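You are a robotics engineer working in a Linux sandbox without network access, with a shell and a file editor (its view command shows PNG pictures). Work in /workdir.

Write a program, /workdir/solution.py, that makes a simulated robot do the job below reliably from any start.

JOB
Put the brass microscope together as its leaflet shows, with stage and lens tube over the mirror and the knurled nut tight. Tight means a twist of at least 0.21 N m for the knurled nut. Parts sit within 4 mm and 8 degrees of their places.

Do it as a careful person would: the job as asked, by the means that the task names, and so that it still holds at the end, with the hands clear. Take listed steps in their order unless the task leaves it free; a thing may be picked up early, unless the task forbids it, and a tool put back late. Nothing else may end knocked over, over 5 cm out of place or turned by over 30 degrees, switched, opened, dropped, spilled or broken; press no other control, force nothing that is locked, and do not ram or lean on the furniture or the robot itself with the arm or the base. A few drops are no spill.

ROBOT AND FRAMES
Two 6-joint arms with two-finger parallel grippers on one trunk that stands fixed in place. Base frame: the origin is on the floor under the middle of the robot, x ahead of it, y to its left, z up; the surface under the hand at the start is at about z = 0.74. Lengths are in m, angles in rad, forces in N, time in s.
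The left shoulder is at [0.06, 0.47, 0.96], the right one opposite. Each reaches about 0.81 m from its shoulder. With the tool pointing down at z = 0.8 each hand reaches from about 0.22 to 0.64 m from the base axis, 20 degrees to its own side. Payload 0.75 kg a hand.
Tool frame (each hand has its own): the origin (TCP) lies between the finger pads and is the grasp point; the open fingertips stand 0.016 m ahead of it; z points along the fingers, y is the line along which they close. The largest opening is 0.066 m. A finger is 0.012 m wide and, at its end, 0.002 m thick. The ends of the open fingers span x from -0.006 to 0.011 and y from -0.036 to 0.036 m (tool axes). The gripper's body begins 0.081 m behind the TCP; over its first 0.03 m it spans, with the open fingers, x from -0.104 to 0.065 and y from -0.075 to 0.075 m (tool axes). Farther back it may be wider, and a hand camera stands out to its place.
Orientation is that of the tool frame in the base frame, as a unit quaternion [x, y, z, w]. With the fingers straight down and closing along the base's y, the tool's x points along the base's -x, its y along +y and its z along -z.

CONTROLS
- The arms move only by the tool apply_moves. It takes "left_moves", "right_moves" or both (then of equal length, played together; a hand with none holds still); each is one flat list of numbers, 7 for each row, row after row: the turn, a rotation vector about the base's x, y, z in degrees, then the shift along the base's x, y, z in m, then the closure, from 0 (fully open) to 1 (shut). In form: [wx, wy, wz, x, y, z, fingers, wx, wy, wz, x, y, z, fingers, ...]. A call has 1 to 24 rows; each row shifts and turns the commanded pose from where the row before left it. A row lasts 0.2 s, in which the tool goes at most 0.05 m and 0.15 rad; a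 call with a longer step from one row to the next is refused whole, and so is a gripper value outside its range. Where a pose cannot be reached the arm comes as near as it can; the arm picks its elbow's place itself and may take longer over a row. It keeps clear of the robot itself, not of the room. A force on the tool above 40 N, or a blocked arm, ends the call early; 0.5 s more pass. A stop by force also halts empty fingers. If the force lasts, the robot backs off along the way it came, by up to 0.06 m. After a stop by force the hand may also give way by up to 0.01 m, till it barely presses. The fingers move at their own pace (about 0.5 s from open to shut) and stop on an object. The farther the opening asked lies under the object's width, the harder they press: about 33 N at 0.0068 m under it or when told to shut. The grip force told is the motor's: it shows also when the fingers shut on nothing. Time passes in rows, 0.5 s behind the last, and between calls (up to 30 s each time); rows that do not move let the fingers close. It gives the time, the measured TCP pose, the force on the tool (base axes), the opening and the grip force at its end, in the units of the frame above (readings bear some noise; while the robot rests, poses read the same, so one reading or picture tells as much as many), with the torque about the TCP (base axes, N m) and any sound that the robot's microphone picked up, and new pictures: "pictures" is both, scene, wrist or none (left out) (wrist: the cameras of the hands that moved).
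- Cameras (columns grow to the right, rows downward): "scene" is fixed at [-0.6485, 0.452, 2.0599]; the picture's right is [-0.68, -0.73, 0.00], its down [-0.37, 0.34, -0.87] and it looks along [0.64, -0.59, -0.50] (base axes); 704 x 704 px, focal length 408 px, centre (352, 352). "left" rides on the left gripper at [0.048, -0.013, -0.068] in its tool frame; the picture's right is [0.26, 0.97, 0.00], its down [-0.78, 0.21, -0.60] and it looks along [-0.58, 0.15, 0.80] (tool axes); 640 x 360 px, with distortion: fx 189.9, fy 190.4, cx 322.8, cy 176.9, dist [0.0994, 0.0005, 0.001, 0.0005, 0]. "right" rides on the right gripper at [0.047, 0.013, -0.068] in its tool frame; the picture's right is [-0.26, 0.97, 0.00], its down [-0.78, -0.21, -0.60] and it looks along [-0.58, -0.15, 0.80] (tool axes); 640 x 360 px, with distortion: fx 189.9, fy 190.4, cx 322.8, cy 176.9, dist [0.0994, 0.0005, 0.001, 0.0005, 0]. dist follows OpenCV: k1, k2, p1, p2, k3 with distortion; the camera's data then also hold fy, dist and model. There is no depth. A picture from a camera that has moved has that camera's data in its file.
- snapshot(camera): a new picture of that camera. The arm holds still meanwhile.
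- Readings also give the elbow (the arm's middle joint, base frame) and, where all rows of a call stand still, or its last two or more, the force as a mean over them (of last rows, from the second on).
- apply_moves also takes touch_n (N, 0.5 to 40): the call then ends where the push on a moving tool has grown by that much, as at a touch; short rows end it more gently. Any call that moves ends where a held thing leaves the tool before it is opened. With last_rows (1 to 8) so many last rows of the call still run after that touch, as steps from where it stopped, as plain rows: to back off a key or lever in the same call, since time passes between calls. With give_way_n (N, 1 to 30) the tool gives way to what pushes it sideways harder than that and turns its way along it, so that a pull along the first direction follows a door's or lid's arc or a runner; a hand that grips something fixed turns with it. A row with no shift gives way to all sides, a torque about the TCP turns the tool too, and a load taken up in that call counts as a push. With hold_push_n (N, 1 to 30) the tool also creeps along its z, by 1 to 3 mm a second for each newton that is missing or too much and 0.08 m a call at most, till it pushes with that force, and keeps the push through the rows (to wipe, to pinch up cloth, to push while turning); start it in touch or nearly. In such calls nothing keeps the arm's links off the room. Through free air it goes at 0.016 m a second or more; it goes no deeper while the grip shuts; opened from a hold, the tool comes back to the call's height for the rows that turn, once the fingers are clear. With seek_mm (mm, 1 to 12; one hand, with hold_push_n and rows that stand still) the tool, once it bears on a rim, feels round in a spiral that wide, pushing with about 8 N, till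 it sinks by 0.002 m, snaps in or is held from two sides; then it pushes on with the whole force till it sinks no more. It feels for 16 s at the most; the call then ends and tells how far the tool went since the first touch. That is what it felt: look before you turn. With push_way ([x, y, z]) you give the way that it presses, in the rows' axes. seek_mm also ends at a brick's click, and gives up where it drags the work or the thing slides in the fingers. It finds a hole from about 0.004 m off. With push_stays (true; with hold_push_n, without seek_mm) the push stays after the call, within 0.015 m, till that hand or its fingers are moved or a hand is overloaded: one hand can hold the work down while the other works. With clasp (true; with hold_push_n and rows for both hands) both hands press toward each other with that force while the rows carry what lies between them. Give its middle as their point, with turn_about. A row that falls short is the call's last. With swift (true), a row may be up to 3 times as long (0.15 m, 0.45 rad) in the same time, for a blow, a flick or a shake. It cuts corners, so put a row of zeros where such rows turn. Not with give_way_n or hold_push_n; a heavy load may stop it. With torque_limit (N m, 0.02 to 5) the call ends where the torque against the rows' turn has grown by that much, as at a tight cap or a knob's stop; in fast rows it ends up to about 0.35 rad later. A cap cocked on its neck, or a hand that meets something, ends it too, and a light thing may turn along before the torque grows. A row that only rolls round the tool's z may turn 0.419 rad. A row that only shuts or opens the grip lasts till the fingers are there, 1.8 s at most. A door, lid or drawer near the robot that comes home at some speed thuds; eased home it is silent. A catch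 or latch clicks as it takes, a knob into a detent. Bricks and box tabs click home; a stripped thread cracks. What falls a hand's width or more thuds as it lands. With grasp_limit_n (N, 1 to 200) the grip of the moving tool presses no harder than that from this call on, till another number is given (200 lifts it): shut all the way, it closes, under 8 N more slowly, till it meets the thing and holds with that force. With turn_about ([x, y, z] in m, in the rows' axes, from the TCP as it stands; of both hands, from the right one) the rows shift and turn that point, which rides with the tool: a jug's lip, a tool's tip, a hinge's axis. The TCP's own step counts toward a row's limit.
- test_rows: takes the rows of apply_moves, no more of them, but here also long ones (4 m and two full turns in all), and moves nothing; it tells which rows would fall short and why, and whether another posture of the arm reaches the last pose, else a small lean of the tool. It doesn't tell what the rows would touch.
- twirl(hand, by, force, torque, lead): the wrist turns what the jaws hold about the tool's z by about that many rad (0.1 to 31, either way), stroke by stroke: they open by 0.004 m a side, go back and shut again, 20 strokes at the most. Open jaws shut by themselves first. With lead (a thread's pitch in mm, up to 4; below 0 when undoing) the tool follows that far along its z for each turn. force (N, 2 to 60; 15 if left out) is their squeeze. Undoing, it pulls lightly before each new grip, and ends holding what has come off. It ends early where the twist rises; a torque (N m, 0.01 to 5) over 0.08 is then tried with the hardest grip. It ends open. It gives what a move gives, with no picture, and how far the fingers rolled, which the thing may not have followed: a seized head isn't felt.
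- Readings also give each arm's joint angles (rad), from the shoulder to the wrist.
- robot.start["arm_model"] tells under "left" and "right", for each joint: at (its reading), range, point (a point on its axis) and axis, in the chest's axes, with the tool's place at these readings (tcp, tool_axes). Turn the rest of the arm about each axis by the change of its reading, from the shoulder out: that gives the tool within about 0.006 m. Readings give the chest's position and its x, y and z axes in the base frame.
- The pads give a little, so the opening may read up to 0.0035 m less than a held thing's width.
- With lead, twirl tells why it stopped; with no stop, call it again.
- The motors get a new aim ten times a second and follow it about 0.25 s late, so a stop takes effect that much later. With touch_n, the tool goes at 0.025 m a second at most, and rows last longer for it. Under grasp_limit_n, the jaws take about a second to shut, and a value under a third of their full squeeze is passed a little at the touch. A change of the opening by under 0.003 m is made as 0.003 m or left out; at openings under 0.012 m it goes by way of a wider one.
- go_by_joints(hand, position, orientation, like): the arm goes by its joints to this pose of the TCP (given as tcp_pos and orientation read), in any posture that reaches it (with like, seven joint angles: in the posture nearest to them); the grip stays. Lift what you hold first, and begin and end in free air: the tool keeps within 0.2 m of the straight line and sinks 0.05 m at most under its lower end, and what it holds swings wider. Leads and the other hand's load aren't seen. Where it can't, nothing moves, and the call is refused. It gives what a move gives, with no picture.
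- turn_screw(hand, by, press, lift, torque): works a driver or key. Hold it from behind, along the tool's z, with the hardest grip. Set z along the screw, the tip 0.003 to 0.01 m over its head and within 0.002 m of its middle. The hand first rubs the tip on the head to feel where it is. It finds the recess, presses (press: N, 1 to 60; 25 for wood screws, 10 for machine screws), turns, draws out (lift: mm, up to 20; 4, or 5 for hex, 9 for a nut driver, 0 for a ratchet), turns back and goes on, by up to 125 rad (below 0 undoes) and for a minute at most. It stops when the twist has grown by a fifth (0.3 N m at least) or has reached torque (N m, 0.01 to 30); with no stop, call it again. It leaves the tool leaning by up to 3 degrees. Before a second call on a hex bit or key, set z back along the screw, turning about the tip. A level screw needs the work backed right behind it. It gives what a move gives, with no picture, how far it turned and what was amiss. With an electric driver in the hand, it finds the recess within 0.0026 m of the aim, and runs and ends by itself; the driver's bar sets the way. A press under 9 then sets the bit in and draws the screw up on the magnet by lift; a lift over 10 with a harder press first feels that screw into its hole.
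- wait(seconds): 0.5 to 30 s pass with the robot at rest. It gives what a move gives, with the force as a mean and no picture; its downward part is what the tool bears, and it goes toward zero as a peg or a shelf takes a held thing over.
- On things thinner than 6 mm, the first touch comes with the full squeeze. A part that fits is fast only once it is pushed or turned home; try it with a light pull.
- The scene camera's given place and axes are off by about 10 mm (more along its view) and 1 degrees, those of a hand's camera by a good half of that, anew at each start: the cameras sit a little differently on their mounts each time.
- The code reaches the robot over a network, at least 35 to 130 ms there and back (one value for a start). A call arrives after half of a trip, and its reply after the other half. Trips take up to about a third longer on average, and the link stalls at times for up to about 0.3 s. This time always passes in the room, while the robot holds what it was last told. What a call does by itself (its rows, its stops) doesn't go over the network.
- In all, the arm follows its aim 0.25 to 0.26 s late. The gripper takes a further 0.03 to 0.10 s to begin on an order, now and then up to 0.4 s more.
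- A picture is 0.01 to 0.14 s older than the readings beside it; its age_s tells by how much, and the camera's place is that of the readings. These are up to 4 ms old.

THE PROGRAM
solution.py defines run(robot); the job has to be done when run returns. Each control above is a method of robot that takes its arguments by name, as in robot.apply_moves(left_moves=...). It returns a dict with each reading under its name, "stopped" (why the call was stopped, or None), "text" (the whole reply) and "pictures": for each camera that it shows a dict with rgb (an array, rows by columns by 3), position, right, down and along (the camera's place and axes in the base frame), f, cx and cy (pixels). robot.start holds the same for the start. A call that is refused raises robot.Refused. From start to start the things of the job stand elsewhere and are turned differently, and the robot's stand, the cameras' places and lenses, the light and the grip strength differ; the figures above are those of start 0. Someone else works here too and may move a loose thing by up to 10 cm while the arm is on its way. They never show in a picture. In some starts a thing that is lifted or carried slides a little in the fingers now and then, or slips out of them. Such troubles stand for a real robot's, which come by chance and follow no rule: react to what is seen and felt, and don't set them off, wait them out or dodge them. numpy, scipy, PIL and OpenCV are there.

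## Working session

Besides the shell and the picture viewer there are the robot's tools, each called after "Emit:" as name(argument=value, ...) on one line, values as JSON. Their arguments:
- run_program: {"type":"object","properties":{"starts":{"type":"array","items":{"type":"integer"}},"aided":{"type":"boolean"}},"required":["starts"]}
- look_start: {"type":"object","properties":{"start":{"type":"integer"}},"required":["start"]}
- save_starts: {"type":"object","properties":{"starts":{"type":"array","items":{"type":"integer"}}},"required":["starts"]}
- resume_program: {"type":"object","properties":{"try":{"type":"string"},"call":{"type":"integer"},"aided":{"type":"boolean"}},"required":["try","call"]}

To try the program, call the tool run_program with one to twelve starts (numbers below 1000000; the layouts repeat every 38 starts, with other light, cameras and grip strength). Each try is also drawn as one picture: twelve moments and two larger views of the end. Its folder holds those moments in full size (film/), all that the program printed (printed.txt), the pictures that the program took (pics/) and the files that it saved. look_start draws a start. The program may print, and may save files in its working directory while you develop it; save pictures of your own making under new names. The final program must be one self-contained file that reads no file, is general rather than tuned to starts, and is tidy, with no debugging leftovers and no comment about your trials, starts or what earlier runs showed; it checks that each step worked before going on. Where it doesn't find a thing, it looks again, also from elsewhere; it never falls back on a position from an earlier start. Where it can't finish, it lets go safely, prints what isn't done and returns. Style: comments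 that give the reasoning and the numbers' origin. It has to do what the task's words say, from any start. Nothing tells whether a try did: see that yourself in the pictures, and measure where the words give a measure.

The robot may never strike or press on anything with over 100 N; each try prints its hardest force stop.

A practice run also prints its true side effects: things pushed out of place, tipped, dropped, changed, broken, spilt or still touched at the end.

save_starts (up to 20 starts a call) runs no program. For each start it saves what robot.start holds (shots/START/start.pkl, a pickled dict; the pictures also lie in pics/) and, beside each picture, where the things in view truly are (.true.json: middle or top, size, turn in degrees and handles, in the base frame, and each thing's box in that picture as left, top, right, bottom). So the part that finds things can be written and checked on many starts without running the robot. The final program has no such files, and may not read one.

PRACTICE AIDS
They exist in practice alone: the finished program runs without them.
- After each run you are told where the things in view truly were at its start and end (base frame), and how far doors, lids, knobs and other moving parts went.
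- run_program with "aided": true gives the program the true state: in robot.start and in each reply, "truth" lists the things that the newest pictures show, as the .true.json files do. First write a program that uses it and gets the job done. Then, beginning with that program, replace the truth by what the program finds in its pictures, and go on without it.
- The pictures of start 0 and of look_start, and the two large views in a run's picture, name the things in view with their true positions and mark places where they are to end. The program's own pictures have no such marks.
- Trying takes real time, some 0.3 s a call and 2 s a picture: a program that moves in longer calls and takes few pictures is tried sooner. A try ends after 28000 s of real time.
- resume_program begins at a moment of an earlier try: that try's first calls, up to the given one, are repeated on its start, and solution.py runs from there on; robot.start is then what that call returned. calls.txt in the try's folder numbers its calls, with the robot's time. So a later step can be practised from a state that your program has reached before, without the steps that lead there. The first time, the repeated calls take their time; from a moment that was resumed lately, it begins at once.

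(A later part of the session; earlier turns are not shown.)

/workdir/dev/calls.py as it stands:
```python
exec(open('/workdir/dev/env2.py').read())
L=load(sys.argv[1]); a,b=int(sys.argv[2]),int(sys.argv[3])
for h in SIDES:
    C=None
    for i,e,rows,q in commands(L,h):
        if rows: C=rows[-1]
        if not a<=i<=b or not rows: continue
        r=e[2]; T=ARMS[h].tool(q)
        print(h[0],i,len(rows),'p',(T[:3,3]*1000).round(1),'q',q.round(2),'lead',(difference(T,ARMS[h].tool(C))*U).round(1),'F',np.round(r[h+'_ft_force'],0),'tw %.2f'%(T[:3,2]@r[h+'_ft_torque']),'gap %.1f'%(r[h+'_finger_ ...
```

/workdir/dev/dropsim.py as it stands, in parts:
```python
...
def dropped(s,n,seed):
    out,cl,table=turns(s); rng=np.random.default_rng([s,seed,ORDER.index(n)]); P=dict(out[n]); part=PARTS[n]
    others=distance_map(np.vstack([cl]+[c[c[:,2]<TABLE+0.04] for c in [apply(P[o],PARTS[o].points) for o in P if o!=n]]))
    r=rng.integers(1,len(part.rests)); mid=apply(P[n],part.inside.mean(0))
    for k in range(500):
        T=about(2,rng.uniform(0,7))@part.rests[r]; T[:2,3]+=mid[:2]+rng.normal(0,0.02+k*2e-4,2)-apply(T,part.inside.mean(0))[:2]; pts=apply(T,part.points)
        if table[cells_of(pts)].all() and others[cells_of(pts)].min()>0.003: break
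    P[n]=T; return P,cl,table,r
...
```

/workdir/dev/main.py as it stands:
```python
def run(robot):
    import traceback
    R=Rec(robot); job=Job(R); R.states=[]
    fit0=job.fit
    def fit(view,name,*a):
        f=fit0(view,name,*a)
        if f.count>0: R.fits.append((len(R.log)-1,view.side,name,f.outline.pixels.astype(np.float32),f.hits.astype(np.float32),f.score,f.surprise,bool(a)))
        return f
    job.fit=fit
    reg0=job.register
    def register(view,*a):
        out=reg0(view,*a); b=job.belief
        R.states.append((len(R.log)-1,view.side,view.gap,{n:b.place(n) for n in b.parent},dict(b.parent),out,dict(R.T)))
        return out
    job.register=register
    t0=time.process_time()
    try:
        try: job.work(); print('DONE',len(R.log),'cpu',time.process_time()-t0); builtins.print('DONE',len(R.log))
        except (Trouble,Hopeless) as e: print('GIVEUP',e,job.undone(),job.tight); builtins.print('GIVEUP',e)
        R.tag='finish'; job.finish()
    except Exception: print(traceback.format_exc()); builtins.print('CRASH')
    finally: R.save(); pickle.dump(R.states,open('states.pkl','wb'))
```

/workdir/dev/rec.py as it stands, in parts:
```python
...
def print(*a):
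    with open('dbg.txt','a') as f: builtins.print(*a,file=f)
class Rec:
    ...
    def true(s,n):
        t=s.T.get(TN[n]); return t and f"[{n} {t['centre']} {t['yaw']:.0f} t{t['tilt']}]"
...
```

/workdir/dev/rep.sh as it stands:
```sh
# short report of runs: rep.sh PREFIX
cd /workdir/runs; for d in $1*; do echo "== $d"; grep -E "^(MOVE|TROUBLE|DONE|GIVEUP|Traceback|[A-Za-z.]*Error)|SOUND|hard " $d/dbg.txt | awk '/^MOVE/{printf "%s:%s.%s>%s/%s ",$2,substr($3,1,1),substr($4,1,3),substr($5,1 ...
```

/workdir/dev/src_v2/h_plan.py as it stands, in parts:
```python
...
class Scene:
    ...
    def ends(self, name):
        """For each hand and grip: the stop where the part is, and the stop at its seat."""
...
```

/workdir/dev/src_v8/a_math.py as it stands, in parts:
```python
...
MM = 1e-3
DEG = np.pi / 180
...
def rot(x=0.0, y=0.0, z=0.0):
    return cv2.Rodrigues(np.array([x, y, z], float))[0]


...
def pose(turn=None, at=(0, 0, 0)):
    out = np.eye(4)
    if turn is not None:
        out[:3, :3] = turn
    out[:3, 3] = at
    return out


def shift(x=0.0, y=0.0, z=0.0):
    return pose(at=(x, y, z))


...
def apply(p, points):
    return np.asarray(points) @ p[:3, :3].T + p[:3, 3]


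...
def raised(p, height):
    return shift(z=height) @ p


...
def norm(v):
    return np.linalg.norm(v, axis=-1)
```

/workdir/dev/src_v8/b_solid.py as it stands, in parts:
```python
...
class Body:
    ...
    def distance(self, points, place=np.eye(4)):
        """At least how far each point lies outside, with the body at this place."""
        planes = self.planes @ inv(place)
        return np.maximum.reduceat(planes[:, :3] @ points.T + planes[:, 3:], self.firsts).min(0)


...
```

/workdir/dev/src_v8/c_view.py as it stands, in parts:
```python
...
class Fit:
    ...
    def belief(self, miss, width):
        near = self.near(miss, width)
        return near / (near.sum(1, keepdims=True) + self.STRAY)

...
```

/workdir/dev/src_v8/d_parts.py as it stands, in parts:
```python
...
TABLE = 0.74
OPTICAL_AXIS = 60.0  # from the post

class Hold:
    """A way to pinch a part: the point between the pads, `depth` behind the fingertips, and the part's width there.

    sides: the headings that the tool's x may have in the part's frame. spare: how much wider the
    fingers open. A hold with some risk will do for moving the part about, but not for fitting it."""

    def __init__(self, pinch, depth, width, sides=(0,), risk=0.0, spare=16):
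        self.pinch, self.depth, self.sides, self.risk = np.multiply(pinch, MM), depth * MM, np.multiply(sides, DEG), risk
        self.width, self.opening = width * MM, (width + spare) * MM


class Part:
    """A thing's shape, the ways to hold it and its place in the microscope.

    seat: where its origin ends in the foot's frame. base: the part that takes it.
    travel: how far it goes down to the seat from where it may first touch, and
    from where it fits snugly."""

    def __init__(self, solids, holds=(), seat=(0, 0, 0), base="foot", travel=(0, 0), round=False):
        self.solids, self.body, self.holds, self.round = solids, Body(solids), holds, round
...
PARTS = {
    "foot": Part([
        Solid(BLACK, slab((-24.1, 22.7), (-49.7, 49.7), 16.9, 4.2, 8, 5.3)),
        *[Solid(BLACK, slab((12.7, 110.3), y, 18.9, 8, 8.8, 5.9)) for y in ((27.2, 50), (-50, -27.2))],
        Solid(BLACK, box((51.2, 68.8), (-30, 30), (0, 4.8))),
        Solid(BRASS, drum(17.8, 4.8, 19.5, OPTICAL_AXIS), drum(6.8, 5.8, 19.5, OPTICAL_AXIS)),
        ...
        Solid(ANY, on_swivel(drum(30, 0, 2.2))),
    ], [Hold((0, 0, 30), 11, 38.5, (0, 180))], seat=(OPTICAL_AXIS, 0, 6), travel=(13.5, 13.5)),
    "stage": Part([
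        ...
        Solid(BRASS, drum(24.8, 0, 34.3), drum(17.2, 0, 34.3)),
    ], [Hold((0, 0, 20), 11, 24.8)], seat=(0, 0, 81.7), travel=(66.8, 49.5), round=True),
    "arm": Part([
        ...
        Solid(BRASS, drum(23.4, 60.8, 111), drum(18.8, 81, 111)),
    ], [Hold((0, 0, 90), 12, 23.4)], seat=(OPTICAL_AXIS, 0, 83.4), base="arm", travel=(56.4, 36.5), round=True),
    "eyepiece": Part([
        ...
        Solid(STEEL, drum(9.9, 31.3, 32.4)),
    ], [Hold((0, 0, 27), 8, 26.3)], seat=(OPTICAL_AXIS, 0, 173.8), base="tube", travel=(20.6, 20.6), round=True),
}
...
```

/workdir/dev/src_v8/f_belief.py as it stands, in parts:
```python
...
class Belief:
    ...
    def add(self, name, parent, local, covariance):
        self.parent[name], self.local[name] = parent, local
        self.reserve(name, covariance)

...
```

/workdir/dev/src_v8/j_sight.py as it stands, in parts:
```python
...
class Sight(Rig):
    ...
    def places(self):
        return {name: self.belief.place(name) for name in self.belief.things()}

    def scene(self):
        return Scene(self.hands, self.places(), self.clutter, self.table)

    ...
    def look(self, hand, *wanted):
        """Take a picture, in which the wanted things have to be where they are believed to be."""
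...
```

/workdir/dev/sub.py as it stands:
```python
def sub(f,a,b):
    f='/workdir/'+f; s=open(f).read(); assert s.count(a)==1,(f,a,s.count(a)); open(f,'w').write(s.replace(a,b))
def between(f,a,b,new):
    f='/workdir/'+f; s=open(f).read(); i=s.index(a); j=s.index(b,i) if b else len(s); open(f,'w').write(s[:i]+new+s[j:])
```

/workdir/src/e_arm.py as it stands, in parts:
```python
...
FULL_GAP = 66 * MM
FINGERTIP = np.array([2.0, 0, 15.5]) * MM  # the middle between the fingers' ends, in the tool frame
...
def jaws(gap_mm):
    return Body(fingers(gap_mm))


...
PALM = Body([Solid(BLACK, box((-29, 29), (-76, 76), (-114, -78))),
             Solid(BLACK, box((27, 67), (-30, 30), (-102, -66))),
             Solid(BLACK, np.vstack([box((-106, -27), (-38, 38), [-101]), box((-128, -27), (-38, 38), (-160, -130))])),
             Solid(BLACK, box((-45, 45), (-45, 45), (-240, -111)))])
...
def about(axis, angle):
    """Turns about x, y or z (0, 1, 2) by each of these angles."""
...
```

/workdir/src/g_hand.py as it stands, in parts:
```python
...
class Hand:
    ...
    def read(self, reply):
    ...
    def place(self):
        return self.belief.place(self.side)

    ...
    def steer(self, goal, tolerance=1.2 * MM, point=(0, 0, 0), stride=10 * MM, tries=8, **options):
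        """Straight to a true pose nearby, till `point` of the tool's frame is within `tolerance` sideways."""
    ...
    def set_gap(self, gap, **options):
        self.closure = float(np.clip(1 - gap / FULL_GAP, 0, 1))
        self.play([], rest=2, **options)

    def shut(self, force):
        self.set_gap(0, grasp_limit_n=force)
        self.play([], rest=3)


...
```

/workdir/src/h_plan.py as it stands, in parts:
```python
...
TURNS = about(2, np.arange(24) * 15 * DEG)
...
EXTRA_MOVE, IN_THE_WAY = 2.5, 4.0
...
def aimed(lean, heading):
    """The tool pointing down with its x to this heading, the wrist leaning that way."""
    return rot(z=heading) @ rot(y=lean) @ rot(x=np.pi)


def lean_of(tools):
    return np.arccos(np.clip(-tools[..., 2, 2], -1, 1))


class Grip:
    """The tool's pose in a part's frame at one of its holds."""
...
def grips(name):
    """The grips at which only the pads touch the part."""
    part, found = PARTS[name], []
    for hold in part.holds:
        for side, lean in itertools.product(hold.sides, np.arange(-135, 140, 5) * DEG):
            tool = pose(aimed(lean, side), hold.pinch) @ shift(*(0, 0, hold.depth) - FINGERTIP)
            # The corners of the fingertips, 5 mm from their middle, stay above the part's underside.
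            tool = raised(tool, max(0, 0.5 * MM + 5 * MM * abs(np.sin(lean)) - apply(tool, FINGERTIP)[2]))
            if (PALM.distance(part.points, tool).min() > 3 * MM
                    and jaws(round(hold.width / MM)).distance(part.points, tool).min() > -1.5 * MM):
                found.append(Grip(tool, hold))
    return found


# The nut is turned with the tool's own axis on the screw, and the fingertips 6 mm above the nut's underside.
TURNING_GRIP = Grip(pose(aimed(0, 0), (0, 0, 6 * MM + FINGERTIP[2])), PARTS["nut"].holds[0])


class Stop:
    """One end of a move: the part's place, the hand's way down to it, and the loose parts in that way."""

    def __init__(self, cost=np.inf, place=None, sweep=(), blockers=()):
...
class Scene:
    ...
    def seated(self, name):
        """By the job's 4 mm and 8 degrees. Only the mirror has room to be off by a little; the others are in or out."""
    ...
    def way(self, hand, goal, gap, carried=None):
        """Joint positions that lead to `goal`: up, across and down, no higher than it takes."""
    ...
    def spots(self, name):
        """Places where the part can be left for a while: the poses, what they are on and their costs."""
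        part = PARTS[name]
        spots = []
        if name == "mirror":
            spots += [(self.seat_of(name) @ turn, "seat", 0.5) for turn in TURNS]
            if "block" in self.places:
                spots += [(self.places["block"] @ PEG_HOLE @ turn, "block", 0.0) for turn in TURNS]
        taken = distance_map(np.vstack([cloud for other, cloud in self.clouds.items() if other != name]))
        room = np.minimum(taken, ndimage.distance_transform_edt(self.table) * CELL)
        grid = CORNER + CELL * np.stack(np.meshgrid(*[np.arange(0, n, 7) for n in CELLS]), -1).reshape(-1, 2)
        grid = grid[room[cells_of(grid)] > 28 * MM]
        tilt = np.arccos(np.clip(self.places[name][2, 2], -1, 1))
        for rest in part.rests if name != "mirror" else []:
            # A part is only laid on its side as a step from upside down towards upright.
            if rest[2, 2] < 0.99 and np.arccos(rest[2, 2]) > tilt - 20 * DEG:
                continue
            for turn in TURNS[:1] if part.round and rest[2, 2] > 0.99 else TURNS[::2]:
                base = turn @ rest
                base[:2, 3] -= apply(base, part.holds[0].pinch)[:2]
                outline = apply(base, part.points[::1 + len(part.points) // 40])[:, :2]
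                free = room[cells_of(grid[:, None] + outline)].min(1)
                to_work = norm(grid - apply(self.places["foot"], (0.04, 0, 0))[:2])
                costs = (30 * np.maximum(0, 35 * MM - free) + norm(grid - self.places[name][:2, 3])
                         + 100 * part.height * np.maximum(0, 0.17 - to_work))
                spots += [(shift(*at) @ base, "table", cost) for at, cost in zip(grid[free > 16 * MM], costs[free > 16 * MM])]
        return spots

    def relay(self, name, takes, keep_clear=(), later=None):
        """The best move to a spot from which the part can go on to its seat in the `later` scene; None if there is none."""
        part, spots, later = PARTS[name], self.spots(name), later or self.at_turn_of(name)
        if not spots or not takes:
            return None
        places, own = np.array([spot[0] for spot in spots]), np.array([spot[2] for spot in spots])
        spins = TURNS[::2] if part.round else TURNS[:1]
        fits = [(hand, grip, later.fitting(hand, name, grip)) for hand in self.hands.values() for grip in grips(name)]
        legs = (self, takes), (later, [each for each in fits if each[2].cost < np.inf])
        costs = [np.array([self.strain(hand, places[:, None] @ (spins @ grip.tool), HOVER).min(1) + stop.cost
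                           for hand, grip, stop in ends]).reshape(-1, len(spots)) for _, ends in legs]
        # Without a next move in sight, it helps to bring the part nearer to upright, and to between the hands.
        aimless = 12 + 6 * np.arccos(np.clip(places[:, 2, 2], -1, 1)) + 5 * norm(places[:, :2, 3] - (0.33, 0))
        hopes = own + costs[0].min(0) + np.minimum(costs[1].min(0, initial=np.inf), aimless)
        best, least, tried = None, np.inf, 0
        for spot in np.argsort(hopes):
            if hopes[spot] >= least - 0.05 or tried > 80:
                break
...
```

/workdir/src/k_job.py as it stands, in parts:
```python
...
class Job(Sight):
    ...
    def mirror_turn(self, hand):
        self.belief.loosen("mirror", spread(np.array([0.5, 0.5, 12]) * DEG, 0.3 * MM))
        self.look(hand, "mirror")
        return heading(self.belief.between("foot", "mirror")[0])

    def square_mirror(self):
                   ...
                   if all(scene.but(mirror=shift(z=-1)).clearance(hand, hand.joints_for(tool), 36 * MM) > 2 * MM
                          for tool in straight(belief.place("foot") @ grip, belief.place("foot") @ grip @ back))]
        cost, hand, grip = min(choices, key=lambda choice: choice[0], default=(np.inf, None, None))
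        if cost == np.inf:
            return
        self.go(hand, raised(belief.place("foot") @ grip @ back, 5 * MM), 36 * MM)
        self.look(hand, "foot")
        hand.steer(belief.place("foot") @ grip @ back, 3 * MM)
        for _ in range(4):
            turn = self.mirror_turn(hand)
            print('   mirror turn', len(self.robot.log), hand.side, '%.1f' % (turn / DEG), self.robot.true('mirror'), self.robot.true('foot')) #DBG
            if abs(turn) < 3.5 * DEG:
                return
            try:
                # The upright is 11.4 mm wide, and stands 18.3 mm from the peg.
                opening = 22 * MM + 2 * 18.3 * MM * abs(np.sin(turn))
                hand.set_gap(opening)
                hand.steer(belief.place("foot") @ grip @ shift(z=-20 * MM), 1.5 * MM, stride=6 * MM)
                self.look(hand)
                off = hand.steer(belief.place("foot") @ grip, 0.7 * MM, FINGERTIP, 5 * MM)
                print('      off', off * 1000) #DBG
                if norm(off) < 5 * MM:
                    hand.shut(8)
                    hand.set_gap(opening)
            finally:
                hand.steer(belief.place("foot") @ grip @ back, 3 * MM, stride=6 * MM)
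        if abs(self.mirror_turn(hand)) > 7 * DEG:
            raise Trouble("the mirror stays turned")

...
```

```bash
cd /workdir && export OMP_NUM_THREADS=1 OPENBLAS_NUM_THREADS=1; cat runs/031_start0/dbg.txt | cut -c1-200 | tail -8; n=$(grep "mirror turn" runs/031_start0/dbg.txt | head -1 | awk '{print $3}'); m=$(grep "mirror turn" runs/031_start0/dbg.txt | tail -1 | awk '{print $3}'); python3 dev/over.py /tmp/a.png 2 1 0 0 640 360 031_start0:$((n-1)) 031_start0:$((m-1)); python3 dev/calls.py 031_start0 $n $m | cut -c1-175
```

```text
 eye [0.54 1.06 0.01 0.73 1.71 1.73]
 {'foot': 0, 'block': 0, 'stage': 0, 'arm': 0, 'nut': 0, 'tube': 0, 'eyepiece': 0, 'mirror': 0}
   mirror turn 38 left -9.6 [mirror [0.477, 0.193, 0.77] -98 t0] [foot [0.494, 0.193, 0.814] -89 t0]
      off [ 0.46  0.37 -0.39]
   mirror turn 63 left -7.6 [mirror [0.477, 0.193, 0.77] -96 t0] [foot [0.494, 0.193, 0.814] -89 t0]
      off [-1.2  -0.08 -1.65]
   mirror turn 99 left 1.0 [mirror [0.477, 0.193, 0.77] -89 t0] [foot [0.494, 0.193, 0.814] -89 t0]
inspect True [mirror [0.477, 0.193, 0.77] -89 t0] [foot [0.494, 0.193, 0.814] -89 t0]
l 38 2 p [475.9 264.2 797.3] q [ 0.08  0.73  1.81  1.32  1.09 -2.44] lead [-1.7 -1.   1.   3.   2.9 -9.3] F [-2.  1.  2.] tw -0.13 gap 28.1   
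l 39 2 p [475.4 262.6 793.5] q [ 0.08  0.73  1.81  1.33  1.09 -2.44] lead [-1.8 -1.3  0.8  3.6 -0.8 -8.4] F [-4.  0.  2.] tw -0.07 gap 28.1   
l 40 2 p [475.8 255.  791.1] q [ 0.1   0.74  1.8   1.35  1.08 -2.46] lead [-1.6 -1.3  0.6  3.6 -0.9 -8.3] F [-4.  0.  3.] tw 0.03 gap 28.1   
l 41 2 p [476.3 249.2 787.6] q [ 0.11  0.76  1.79  1.36  1.08 -2.46] lead [-1.3 -1.4  0.8  3.4 -1.2 -7.4] F [-5.  2.  2.] tw -0.05 gap 28.1   
l 42 2 p [476.  243.4 786.2] q [ 0.13  0.76  1.79  1.36  1.06 -2.46] lead [-1.6 -1.3  0.9  3.7 -1.1 -8.1] F [-3.  1.  3.] tw 0.01 gap 28.1   
l 43 2 p [476.6 238.6 783.1] q [ 0.14  0.77  1.79  1.38  1.05 -2.46] lead [-1.6 -1.3  0.6  3.3 -1.6 -8.2] F [-4.  0.  4.] tw -0.01 gap 28.1   
l 44 1 p [476.7 238.5 783.1] q [ 0.14  0.77  1.79  1.38  1.05 -2.47] lead [-1.6 -1.2  0.6  3.2 -1.5 -8.2] F [-3.  1.  2.] tw -0.06 gap 28.1 P  
l 45 1 p [475.8 236.4 780.4] q [ 0.15  0.78  1.79  1.39  1.05 -2.47] lead [-1.6 -1.3  0.7  4.  -2.9 -7.6] F [-3.  1.  3.] tw -0.03 gap 28.1   
l 46 1 p [475.5 232.1 778.6] q [ 0.16  0.78  1.78  1.4   1.04 -2.47] lead [-1.5 -1.4  0.8  4.8 -3.2 -7.3] F [-3.  1.  3.] tw -0.04 gap 28.1   
l 47 1 p [476.5 225.5 776.5] q [ 0.17  0.79  1.77  1.41  1.04 -2.47] lead [-1.5 -1.3  0.9  4.5 -0.6 -6.8] F [-5.  0.  3.] tw 0.06 gap 28.1   
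l 48 1 p [476.8 225.  775. ] q [ 0.17  0.8   1.77  1.41  1.04 -2.47] lead [-1.4 -1.4  0.9  4.1 -2.  -6.9] F [-4.  2.  3.] tw -0.01 gap 28.1   
l 49 1 p [476.8 221.1 772.7] q [ 0.18  0.8   1.76  1.42  1.03 -2.47] lead [-1.5 -1.4  0.8  3.7 -2.2 -6.6] F [-4.  0.  2.] tw 0.01 gap 28.1   
l 50 2 p [477.8 221.1 771.7] q [ 0.18  0.8   1.76  1.42  1.02 -2.48] lead [-1.8 -1.   0.6  2.7 -2.2 -5.6] F [-2.  2.  3.] tw -0.01 gap 12.1   
l 51 3 p [477.8 221.1 771.7] q [ 0.18  0.8   1.76  1.42  1.02 -2.48] lead [-1.8 -1.   0.6  2.7 -2.2 -5.6] F [-3.  1.  2.] tw -0.01 gap 12.1   
l 52 2 p [477.8 221.  771.9] q [ 0.18  0.8   1.76  1.42  1.02 -2.47] lead [-1.8 -1.1  0.8  2.7 -2.1 -5.8] F [-4.  0.  1.] tw 0.04 gap 28.1   
l 53 2 p [477.2 222.  772.1] q [ 0.18  0.8   1.76  1.41  1.03 -2.47] lead [-1.7 -1.1  1.   3.1  1.7 -3.1] F [ 2. -1. -1.] tw 0.04 gap 28.1   
l 54 4 p [480.1 228.7 783.5] q [ 0.17  0.77  1.77  1.39  1.03 -2.47] lead [-2.  -1.7  1.1  4.9  1.8  2.2] F [ 4. -2. -5.] tw -0.05 gap 28.1   
l 55 4 p [477.3 234.5 781.6] q [ 0.15  0.77  1.78  1.39  1.05 -2.47] lead [-1.6 -0.3  1.2  1.1  2.9 -8.9] F [ 1. -1.  2.] tw 0.03 gap 28.1   
l 56 2 p [477.1 240.5 781.3] q [ 0.14  0.77  1.79  1.38  1.05 -2.47] lead [-1.4 -0.5  0.9  1.   2.3 -6.3] F [ 2. -1. -1.] tw 0.03 gap 28.1   
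l 57 4 p [478.4 243.6 789.7] q [ 0.13  0.75  1.79  1.37  1.06 -2.46] lead [-1.6 -1.8  0.7  3.8  3.3  1.5] F [ 6. -2. -4.] tw -0.03 gap 28.1   
l 58 2 p [477.  249.3 790.5] q [ 0.12  0.75  1.79  1.35  1.07 -2.45] lead [-1.8 -1.7  1.1  3.9  3.4  1.3] F [ 4. -0. -4.] tw 0.02 gap 28.1   
l 59 2 p [476.7 254.8 793.6] q [ 0.1   0.74  1.8   1.34  1.07 -2.45] lead [-1.7 -1.6  1.1  3.7  3.2  0.3] F [ 3. -1. -5.] tw 0.04 gap 28.1   
l 60 2 p [475.7 260.5 795.4] q [ 0.09  0.73  1.81  1.33  1.08 -2.45] lead [-1.7 -1.7  0.9  4.2  2.2  0.5] F [ 4. -0. -3.] tw -0.02 gap 28.1   
l 61 1 p [475.8 264.3 798.5] q [ 0.08  0.72  1.82  1.32  1.09 -2.46] lead [-1.7 -1.3  1.   4.2  2.6  0.2] F [ 5. -1. -5.] tw 0.01 gap 28.1   
l 62 1 p [475.7 264.3 798.6] q [ 0.08  0.72  1.82  1.32  1.09 -2.45] lead [-1.7 -1.3  1.1  4.3  2.6  0.1] F [ 4. -1. -4.] tw 0.05 gap 28.1 P  
l 63 2 p [475.6 264.4 798.8] q [ 0.08  0.72  1.82  1.32  1.09 -2.45] lead [-1.7 -1.4  1.1  4.4  2.5 -0.1] F [ 4. -1. -5.] tw 0.02 gap 28.1   
l 64 4 p [474.8 264.4 795.2] q [ 0.08  0.73  1.82  1.32  1.09 -2.45] lead [ -1.6  -0.6   0.7   1.3  -1.6 -10.5] F [-3.  1.  2.] tw 0.05 gap 28.1   
l 65 2 p [473.1 256.3 791.3] q [ 0.1   0.74  1.81  1.33  1.08 -2.45] lead [-1.7 -1.1  1.   3.8 -1.  -8.6] F [-5.  1.  2.] tw 0.04 gap 28.1   
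l 66 2 p [475.2 252.3 791.3] q [ 0.11  0.74  1.81  1.35  1.07 -2.46] lead [-1.5 -1.2  0.6  3.7 -1.9 -9.7] F [-3.  1.  3.] tw -0.01 gap 28.1   
l 67 2 p [474.9 246.8 786.4] q [ 0.12  0.76  1.8   1.36  1.06 -2.46] lead [-1.4 -1.6  0.5  4.7 -1.5 -7.8] F [-4.  1.  2.] tw -0.09 gap 28.1   
l 68 1 p [475.6 242.6 785.1] q [ 0.13  0.76  1.79  1.37  1.06 -2.46] lead [-1.4 -1.4  0.7  5.  -1.7 -7.9] F [-4.  0.  3.] tw -0.01 gap 28.1   
l 69 2 p [477.9 237.3 783. ] q [ 0.14  0.77  1.78  1.37  1.05 -2.46] lead [-1.4 -1.   1.1  3.3 -0.9 -8.1] F [-5.  1.  2.] tw 0.04 gap 28.1   
l 70 1 p [479.6 237.3 782.5] q [ 0.14  0.77  1.78  1.38  1.05 -2.46] lead [-1.4 -0.8  0.7  0.5 -0.5 -7.6] F [2. 1. 0.] tw -0.01 gap 28.1   
l 71 1 p [477.9 237.4 781.2] q [ 0.15  0.77  1.78  1.38  1.04 -2.46] lead [-1.5 -0.8  0.5 -0.1 -0.1 -6. ] F [ 2. -0. -1.] tw 0.03 gap 28.1   
l 72 1 p [475.3 237.4 781. ] q [ 0.14  0.77  1.79  1.38  1.05 -2.46] lead [-1.4 -1.   0.7  1.5  0.4 -4.6] F [ 1.  1. -1.] tw -0.06 gap 28.1   
l 73 1 p [475.1 237.4 781. ] q [ 0.14  0.77  1.79  1.38  1.05 -2.47] lead [-1.4 -1.   0.7  1.7  0.4 -4.6] F [ 1. -1. -0.] tw -0.00 gap 28.1 P  
l 74 1 p [474.3 235.1 780.9] q [ 0.15  0.77  1.79  1.39  1.05 -2.47] lead [-1.5 -1.   0.8  2.8 -1.5 -6.6] F [-2.  1.  2.] tw 0.07 gap 28.1   
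l 75 2 p [474.2 230.1 778.8] q [ 0.16  0.78  1.78  1.4   1.04 -2.46] lead [-1.5 -1.2  0.8  4.  -2.  -7.9] F [-4.  1.  3.] tw 0.05 gap 28.1   
l 76 2 p [475.9 224.5 774.8] q [ 0.18  0.79  1.77  1.41  1.03 -2.47] lead [-1.5 -1.2  0.9  3.8 -1.4 -7.2] F [-5.  1.  4.] tw 0.05 gap 28.1   
l 77 1 p [477.5 221.1 772.5] q [ 0.18  0.8   1.76  1.41  1.03 -2.46] lead [-1.6 -1.3  1.   2.7 -1.9 -6.9] F [-3.  1.  3.] tw 0.06 gap 28.1   
l 78 1 p [479.  220.9 772.4] q [ 0.18  0.8   1.76  1.42  1.02 -2.46] lead [-1.8 -1.3  0.5  0.5 -2.1 -6.5] F [ 2. -0.  0.] tw -0.02 gap 28.1   
l 79 1 p [476.7 220.3 771.2] q [ 0.19  0.8   1.77  1.43  1.02 -2.48] lead [-1.8 -0.8  0.5  1.  -1.7 -5. ] F [ 2.  0. -1.] tw 0.00 gap 28.1   
l 80 1 p [475.5 220.2 771.2] q [ 0.19  0.8   1.77  1.42  1.02 -2.48] lead [-1.7 -0.7  0.7  2.  -1.3 -3.8] F [-1.  1. -0.] tw -0.03 gap 28.1   
l 81 1 p [475.4 220.1 771.3] q [ 0.19  0.8   1.77  1.42  1.03 -2.47] lead [-1.7 -0.8  0.8  2.8 -0.9 -2.7] F [ 0. -0. -1.] tw 0.04 gap 28.1   
l 82 1 p [474.9 220.  771.6] q [ 0.19  0.8   1.77  1.42  1.03 -2.46] lead [-1.7 -1.3  0.8  4.  -0.5 -1.9] F [-0.  1. -1.] tw 0.02 gap 28.1   
l 83 1 p [474.8 220.  771.7] q [ 0.19  0.8   1.77  1.42  1.03 -2.46] lead [-1.6 -1.6  0.9  5.2 -0.1 -1.1] F [ 2.  0. -3.] tw 0.02 gap 28.1   
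l 84 1 p [474.6 220.3 771.3] q [ 0.19  0.8   1.77  1.41  1.03 -2.46] lead [-1.8 -1.9  1.1  6.6  0.1  0.2] F [ 1. -0. -3.] tw 0.01 gap 28.1   
l 85 1 p [475.3 220.5 771.3] q [ 0.19  0.8   1.77  1.42  1.02 -2.46] lead [-1.9 -2.2  0.9  7.2  0.1  1.3] F [ 3.  1. -2.] tw -0.03 gap 28.1   
l 86 2 p [475.4 220.5 771.6] q [ 0.19  0.8   1.77  1.42  1.02 -2.47] lead [-1.9 -2.1  0.9  7.1  0.1  1. ] F [ 2.  0. -0.] tw -0.07 gap 11.7   
l 87 3 p [475.5 220.5 771.7] q [ 0.19  0.8   1.77  1.42  1.02 -2.47] lead [-1.9 -2.1  0.9  7.   0.1  0.9] F [ 2.  0. -0.] tw -0.05 gap 11.7   
l 88 2 p [475.9 220.3 771.7] q [ 0.19  0.8   1.77  1.42  1.02 -2.47] lead [-1.9 -2.1  0.9  6.6  0.3  0.9] F [ 2. -1. -3.] tw -0.04 gap 26.9   
l 89 2 p [477.2 223.  774.7] q [ 0.18  0.79  1.77  1.41  1.02 -2.47] lead [-2.  -1.7  0.9  5.3  2.5  0.8] F [ 5. -1. -4.] tw -0.01 gap 26.9   
l 90 2 p [476.5 229.4 777.5] q [ 0.16  0.79  1.78  1.4   1.04 -2.47] lead [-1.8 -1.7  0.9  5.2  2.4  0.9] F [ 5. -1. -4.] tw -0.08 gap 26.9   
l 91 2 p [475.  235.5 779.4] q [ 0.15  0.78  1.79  1.39  1.05 -2.47] lead [-1.7 -1.6  1.1  6.3  1.7  2. ] F [ 5. -1. -4.] tw -0.04 gap 26.9   
l 92 4 p [480.4 240.1 794.6] q [ 0.14  0.74  1.79  1.37  1.05 -2.45] lead [-1.7 -2.1  0.9  6.1  0.9  2.1] F [ 2. -1. -4.] tw -0.04 gap 26.9   
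l 93 4 p [477.  243.7 788.7] q [ 0.13  0.75  1.79  1.36  1.06 -2.46] lead [-1.6 -0.4  1.2  2.   2.6 -8.6] F [ 0. -1.  2.] tw 0.03 gap 26.9   
l 94 2 p [476.4 250.3 787.1] q [ 0.12  0.75  1.8   1.36  1.06 -2.46] lead [-1.7 -0.7  0.9  2.   1.5 -5.7] F [ 2. -1. -1.] tw -0.01 gap 26.9   
l 95 4 p [478.  253.3 797.2] q [ 0.11  0.73  1.8   1.35  1.07 -2.45] lead [-1.6 -1.8  0.8  4.4  2.4  0.2] F [ 5. -2. -4.] tw 0.04 gap 26.9   
l 96 3 p [474.3 259.6 795.1] q [ 0.09  0.73  1.81  1.33  1.08 -2.45] lead [-1.5 -0.4  1.1  2.6  2.1 -9.8] F [-1. -0.  1.] tw -0.03 gap 26.9   
l 97 2 p [474.1 264.2 795. ] q [ 0.08  0.73  1.82  1.32  1.09 -2.45] lead [-1.6 -0.7  1.2  4.1  2.2 -6.7] F [-2.  0.  1.] tw 0.05 gap 26.9   
l 98 1 p [474.1 264.2 795. ] q [ 0.08  0.73  1.82  1.32  1.09 -2.45] lead [-1.6 -0.7  1.2  4.1  2.2 -6.7] F [-1. -1.  0.] tw 0.01 gap 26.9 P  
l 99 2 p [474.3 264.3 795.3] q [ 0.08  0.73  1.82  1.32  1.09 -2.45] lead [-1.5 -0.8  1.1  3.9  2.1 -7. ] F [0. 0. 1.] tw 0.03 gap 34.7   
```

View /tmp/a.png

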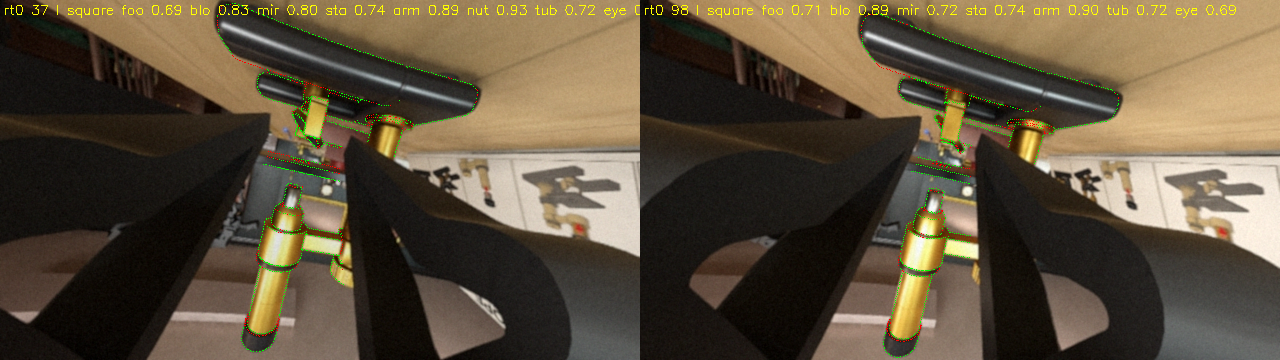

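```bash
cd /workdir && cat > /tmp/e.py <<'E'
exec(open('/workdir/dev/sub.py').read())
k='src/k_job.py'
between(k,'        for _ in range(4):\n            turn = self.mirror_turn','        if abs(self.mirror_turn(hand)) > 7','''        for attempt in range(5):
            turn = self.mirror_turn(hand)
            print('   mirror turn', len(self.robot.log), hand.side, '%.1f' % (turn / DEG), self.robot.true('mirror'), self.robot.true('foot')) #DBG
            if abs(turn) < 3.5 * DEG:
                return
            # The upright is 11.4 mm wide and stands 18.3 mm from the peg. What a pinch leaves is the hand's own error.
            aside = -18.3 * MM * np.sin(turn) * np.sign(grip[1, 3])
            grip, opening = shift(-0.6 * aside * (attempt > 0)) @ grip, 23 * MM + 2 * abs(aside)
            try:
                hand.set_gap(opening)
                hand.steer(belief.place("foot") @ grip @ shift(z=-20 * MM), 2 * MM, stride=6 * MM)
                self.look(hand)
                if norm(hand.steer(belief.place("foot") @ grip, 1.5 * MM, FINGERTIP, 5 * MM)) < 5 * MM:
                    hand.shut(8)
                    hand.steer(raised(belief.place("foot") @ grip, (hand.place - belief.place("foot") @ grip)[2, 3]), 0.6 * MM, FINGERTIP)
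            finally:
                hand.set_gap(opening)
                hand.steer(belief.place("foot") @ grip @ back, 3 * MM, stride=6 * MM)
''')
d='src/d_parts.py'
between(d,'class Hold:','class Part:','''class Hold:
    """A way to pinch a part: the point between the pads, `depth` behind the fingertips, and the part's width there.

    sides: the headings that the tool's x may have in the part's frame; with none, the pads take
    its two ends. spare: how much wider the fingers open. A hold with some risk will do for moving
    the part about, but not for fitting it."""

    def __init__(self, pinch, depth, width, sides=(0,), risk=0.0, spare=16):
        self.pinch, self.depth, self.sides, self.risk = np.multiply(pinch, MM), depth * MM, np.multiply(sides, DEG), risk
        self.width, self.opening = width * MM, (width + spare) * MM


''')
sub(d,'''    ], [Hold((0, 0, 30), 11, 38.5, (0, 180))], seat=(OPTICAL_AXIS, 0, 6), travel=(13.5, 13.5)),''',
'''    ], [Hold((0, 0, 30), 11, 38.5, (0, 180)), *[Hold((0, y, 21), 5, 11.4, (90, 270), risk=2) for y in (18.3, -18.3)]],
        seat=(OPTICAL_AXIS, 0, 6), travel=(13.5, 13.5)),''')
sub(d,'''    ], [Hold((0, 0, 20), 11, 24.8)], seat''','''    ], [Hold((0, 0, 20), 11, 24.8), Hold((0, 0, 17), 3, 34.3, (), risk=2, spare=12)], seat''')
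sub(d,'''    ], [Hold((0, 0, 27), 8, 26.3)], seat=(OPTICAL_AXIS, 0, 173.8), base="tube", travel=(20.6, 20.6), round=True),''',
'''    ], [Hold((0, 0, 27), 8, 26.3), Hold((0, 0, 16), 4, 32.4, (), risk=2, spare=12)],
        seat=(OPTICAL_AXIS, 0, 173.8), base="tube", travel=(20.6, 20.6), round=True),''')
sub(d,'''    ], [Hold((0, 0, 90), 12, 23.4)], seat=(OPTICAL_AXIS, 0, 83.4), base="arm", travel=(56.4, 36.5), round=True),''',
'''    ], [Hold((0, 0, 90), 12, 23.4), Hold((0, 0, 36), 8, 23.4, risk=2)],
        seat=(OPTICAL_AXIS, 0, 83.4), base="arm", travel=(56.4, 36.5), round=True),''')
h='src/h_plan.py'
between(h,'    part, found = PARTS[name], []\n','# The nut is turned','''    part, found = PARTS[name], []
    rests = [rest @ turn for rest in part.rests for turn in TURNS[::12 if part.round else 24]]
    for hold in part.holds:
        turns = [aimed(lean, side) for side in hold.sides for lean in np.arange(-135, 140, 5) * DEG]
        for turn in turns or [aimed(np.pi / 2, 0) @ rot(z=way * np.pi / 2) for way in (1, -1)]:
            tool = pose(turn, hold.pinch) @ shift(*(0, 0, hold.depth) - FINGERTIP)
            # However the part rests under the tool, the fingertips' corners, 5 mm from their middle, stay above the table.
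            for rest in rests:
                across, level, down = (rest @ tool)[2, :3]
                if down < -0.4 and abs(level) < 0.3:
                    low = apply(rest @ tool, FINGERTIP)[2] - 5 * MM * abs(across) - TABLE
                    tool = shift(*rest[2, :3] * np.clip(0.5 * MM - low, 0, hold.depth + 1 * MM)) @ tool
            if (PALM.distance(part.points, tool).min() > 3 * MM
                    and jaws(round(hold.width / MM)).distance(part.points, tool).min() > -1.5 * MM):
                found.append(Grip(tool, hold))
    return found


''')
between(h,'        for rest in part.rests if name != "mirror"','                base = turn @ rest','''        for rest in part.rests[name == "mirror":]:
            # A part is laid down only as it lies already, or as a step from upside down towards upright.
            alike = abs(np.arccos(rest[2, 2]) - tilt) < 5 * DEG and (part.round or rest[2, :3] @ self.places[name][2, :3] > 0.98)
            if rest[2, 2] < 0.99 and not alike and np.arccos(rest[2, 2]) > tilt - 20 * DEG:
                continue
            for turn in TURNS[:1] if part.round and abs(rest[2, 2]) > 0.99 else TURNS[::2]:
''')
sub(h,'''        legs = (self, takes), (later, [each for each in fits if each[2].cost < np.inf])
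''','''        if self.places[name][2, 2] < 0.9:
            # For a fallen part, it's also of use if the next move can stand it up.
            fits += [(hand, grip, Stop(EXTRA_MOVE + 1 + grip.hold.risk + 2 * lean_of(grip.tool) ** 2))
                     for hand, grip, _ in fits if 25 * DEG < lean_of(grip.tool) < 50 * DEG]
        legs = (self, takes), (later, [each for each in fits if each[2].cost < np.inf])
''')
sub('dev/dropsim.py',"rng.normal(0,0.02+k*2e-4,2)","rng.normal(0,0.025+k*2e-4,2)")
E
python3 /tmp/e.py; export OMP_NUM_THREADS=1 OPENBLAS_NUM_THREADS=1; (timeout 560 python3 dev/dropsim.py 0 18 1 mirror column nut tube eyepiece > /tmp/d1.txt 2>&1 & timeout 560 python3 dev/dropsim.py 19 37 1 mirror column nut tube eyepiece > /tmp/d2.txt 2>&1; wait);  cat /tmp/d[12].txt | awk '{print $3,$5,$1}' | sort | uniq -c; grep -hv "^ok" /tmp/d[12].txt | cut -c1-170 | head -50
```

```text
     38 column rest1 ok
     19 eyepiece rest1 ok
     19 eyepiece rest2 NOPLAN
      5 mirror rest1 NOPLAN
      1 mirror rest2 NOPLAN
      2 mirror rest2 ok
      1 mirror rest3 ok
      3 mirror rest4 NOPLAN
      2 mirror rest4 ok
      5 mirror rest5 ok
      5 mirror rest6 ok
      6 mirror rest7 ok
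      8 mirror rest8 ok
     18 nut rest1 ok
      1 nut rest2 NOPLAN
     19 nut rest2 ok
      2 tube rest1 NOPLAN
     18 tube rest1 ok
     18 tube rest2 ok
NOPLAN 0 eyepiece 0 rest2 up[ 0.  0. -1.] at[ 0.35 -0.18] 13s 
NOPLAN 1 mirror 0 rest4 up[-0.4 -0.  -0.9] at[ 0.49 -0.17] 3s 
NOPLAN 1 eyepiece 0 rest2 up[ 0.  0. -1.] at[ 0.31 -0.23] 17s 
NOPLAN 5 eyepiece 0 rest2 up[ 0.  0. -1.] at[ 0.38 -0.14] 17s 
NOPLAN 6 eyepiece 0 rest2 up[ 0.  0. -1.] at[0.49 0.19] 17s 
NOPLAN 8 eyepiece 0 rest2 up[ 0.  0. -1.] at[ 0.61 -0.08] 19s 
NOPLAN 9 mirror 0 rest4 up[-0.4 -0.  -0.9] at[0.29 0.08] 13s 
NOPLAN 12 eyepiece 0 rest2 up[ 0.  0. -1.] at[0.39 0.09] 13s 
NOPLAN 14 tube 0 rest1 up[1.  0.  0.1] at[ 0.64 -0.11] 0s 
NOPLAN 16 tube 0 rest1 up[1.  0.  0.1] at[0.64 0.07] 0s 
NOPLAN 19 eyepiece 0 rest2 up[ 0.  0. -1.] at[ 0.32 -0.05] 15s 
NOPLAN 20 eyepiece 0 rest2 up[ 0.  0. -1.] at[ 0.62 -0.07] 8s 
NOPLAN 22 eyepiece 0 rest2 up[ 0.  0. -1.] at[ 0.37 -0.13] 19s 
NOPLAN 23 mirror 0 rest1 up[ 1.  -0.1  0.2] at[ 0.42 -0.16] 0s 
NOPLAN 24 mirror 0 rest4 up[-0.4 -0.  -0.9] at[ 0.41 -0.14] 0s 
NOPLAN 24 eyepiece 0 rest2 up[ 0.  0. -1.] at[ 0.42 -0.26] 18s 
NOPLAN 26 eyepiece 0 rest2 up[ 0.  0. -1.] at[ 0.37 -0.05] 20s 
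NOPLAN 27 mirror 0 rest1 up[ 1.  -0.1  0.2] at[ 0.35 -0.28] 1s 
NOPLAN 27 eyepiece 0 rest2 up[ 0.  0. -1.] at[0.45 0.06] 15s 
NOPLAN 28 eyepiece 0 rest2 up[ 0.  0. -1.] at[ 0.64 -0.1 ] 19s 
NOPLAN 30 mirror 0 rest1 up[ 1.  -0.1  0.2] at[0.47 0.1 ] 0s 
NOPLAN 30 nut 0 rest2 up[1. 0. 0.] at[ 0.58 -0.04] 0s 
NOPLAN 30 eyepiece 0 rest2 up[ 0.  0. -1.] at[0.41 0.03] 18s 
NOPLAN 31 eyepiece 0 rest2 up[ 0.  0. -1.] at[ 0.44 -0.12] 20s 
NOPLAN 32 eyepiece 0 rest2 up[ 0.  0. -1.] at[ 0.63 -0.09] 10s 
NOPLAN 34 mirror 0 rest1 up[ 1.  -0.1  0.2] at[ 0.43 -0.13] 0s 
NOPLAN 35 mirror 0 rest1 up[ 1.  -0.1  0.2] at[0.49 0.01] 0s 
NOPLAN 35 eyepiece 0 rest2 up[ 0.  0. -1.] at[0.35 0.07] 15s 
NOPLAN 36 eyepiece 0 rest2 up[ 0.  0. -1.] at[ 0.56 -0.03] 14s 
NOPLAN 37 mirror 0 rest2 up[-0.9 -0.  -0.5] at[ 0.58 -0.03] 0s 
NOPLAN 37 eyepiece 0 rest2 up[ 0.  0. -1.] at[0.53 0.21] 16s 
```

```bash
cd /workdir && cat > /tmp/e.py <<'E'
exec(open('/workdir/dev/sub.py').read())
h='src/h_plan.py'
sub(h,'''low = apply(rest @ tool, FINGERTIP)[2] - 5 * MM * abs(across) - TABLE''','''low = apply(rest @ tool, FINGERTIP)[2] - 5 * MM * abs(across) - (hold.opening / 2 + 2 * MM) * abs(level) - TABLE''')
sub(h,'''            for turn in TURNS[:1] if part.round and abs(rest[2, 2]) > 0.99 else TURNS[::2]:
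''','''            if part.round and tilt > 170 * DEG and rest[2, 2] < 0.99:
                # Near the table the hand can't tip it by more than a right angle; it settles the rest of the way.
                pinch = part.holds[0].pinch
                rest = rest @ shift(*pinch) @ about(1, -np.arcsin(rest[2, 2])) @ shift(*-pinch)
            for turn in TURNS[:1] if part.round and abs(rest[2, 2]) > 0.99 else TURNS[::2]:
''')
s=open('/workdir/dev/main.py').read()
s=s.replace("    t0=time.process_time()\n","""    lift0=job.lift; done=set(); rng=np.random.default_rng(int(abs(robot.start['left_tcp_pos'][0])*1e4)); wanted=DROPS
    def lift(hand):
        lift0(hand); n=hand.holds
        if n in wanted and n not in done:
            done.add(n); a=rng.uniform(0,7); t=rng.uniform(*TILT)*DEG
            mid=apply(job.belief.place(n),PARTS[n].holds[0].pinch)
            hand.steer(shift(*mid)@pose(rot(t*np.cos(a),t*np.sin(a),0))@shift(*-mid)@hand.place,5*MM)
            print('DROP',len(R.log),n,'tilt %.0f'%(t/DEG)); hand.set_gap(FULL_GAP); hand.set_gap(0)
    job.lift=lift
    if STOP:
        adv0=job.advance
        def advance(): return not job.scene().seated(STOP) and adv0()
        job.advance=advance
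    if NONUT: job.tight=True
    t0=time.process_time()
""")
open('/workdir/dev/drop_test.py','w').write("\nDROPS=('mirror','stage','column','arm'); TILT=(0,20); STOP='arm'; NONUT=True\n"+s)
sub('dev/rep.sh','^(MOVE|','^(MOVE|DROP|')
E
python3 /tmp/e.py; sh dev/build.sh drop_test; export OMP_NUM_THREADS=1 OPENBLAS_NUM_THREADS=1; (timeout 1500 python3 dev/dropsim.py 0 37 1 mirror eyepiece stage arm > /tmp/d1.txt 2>&1 &)
```

```text
2528 solution.py
```

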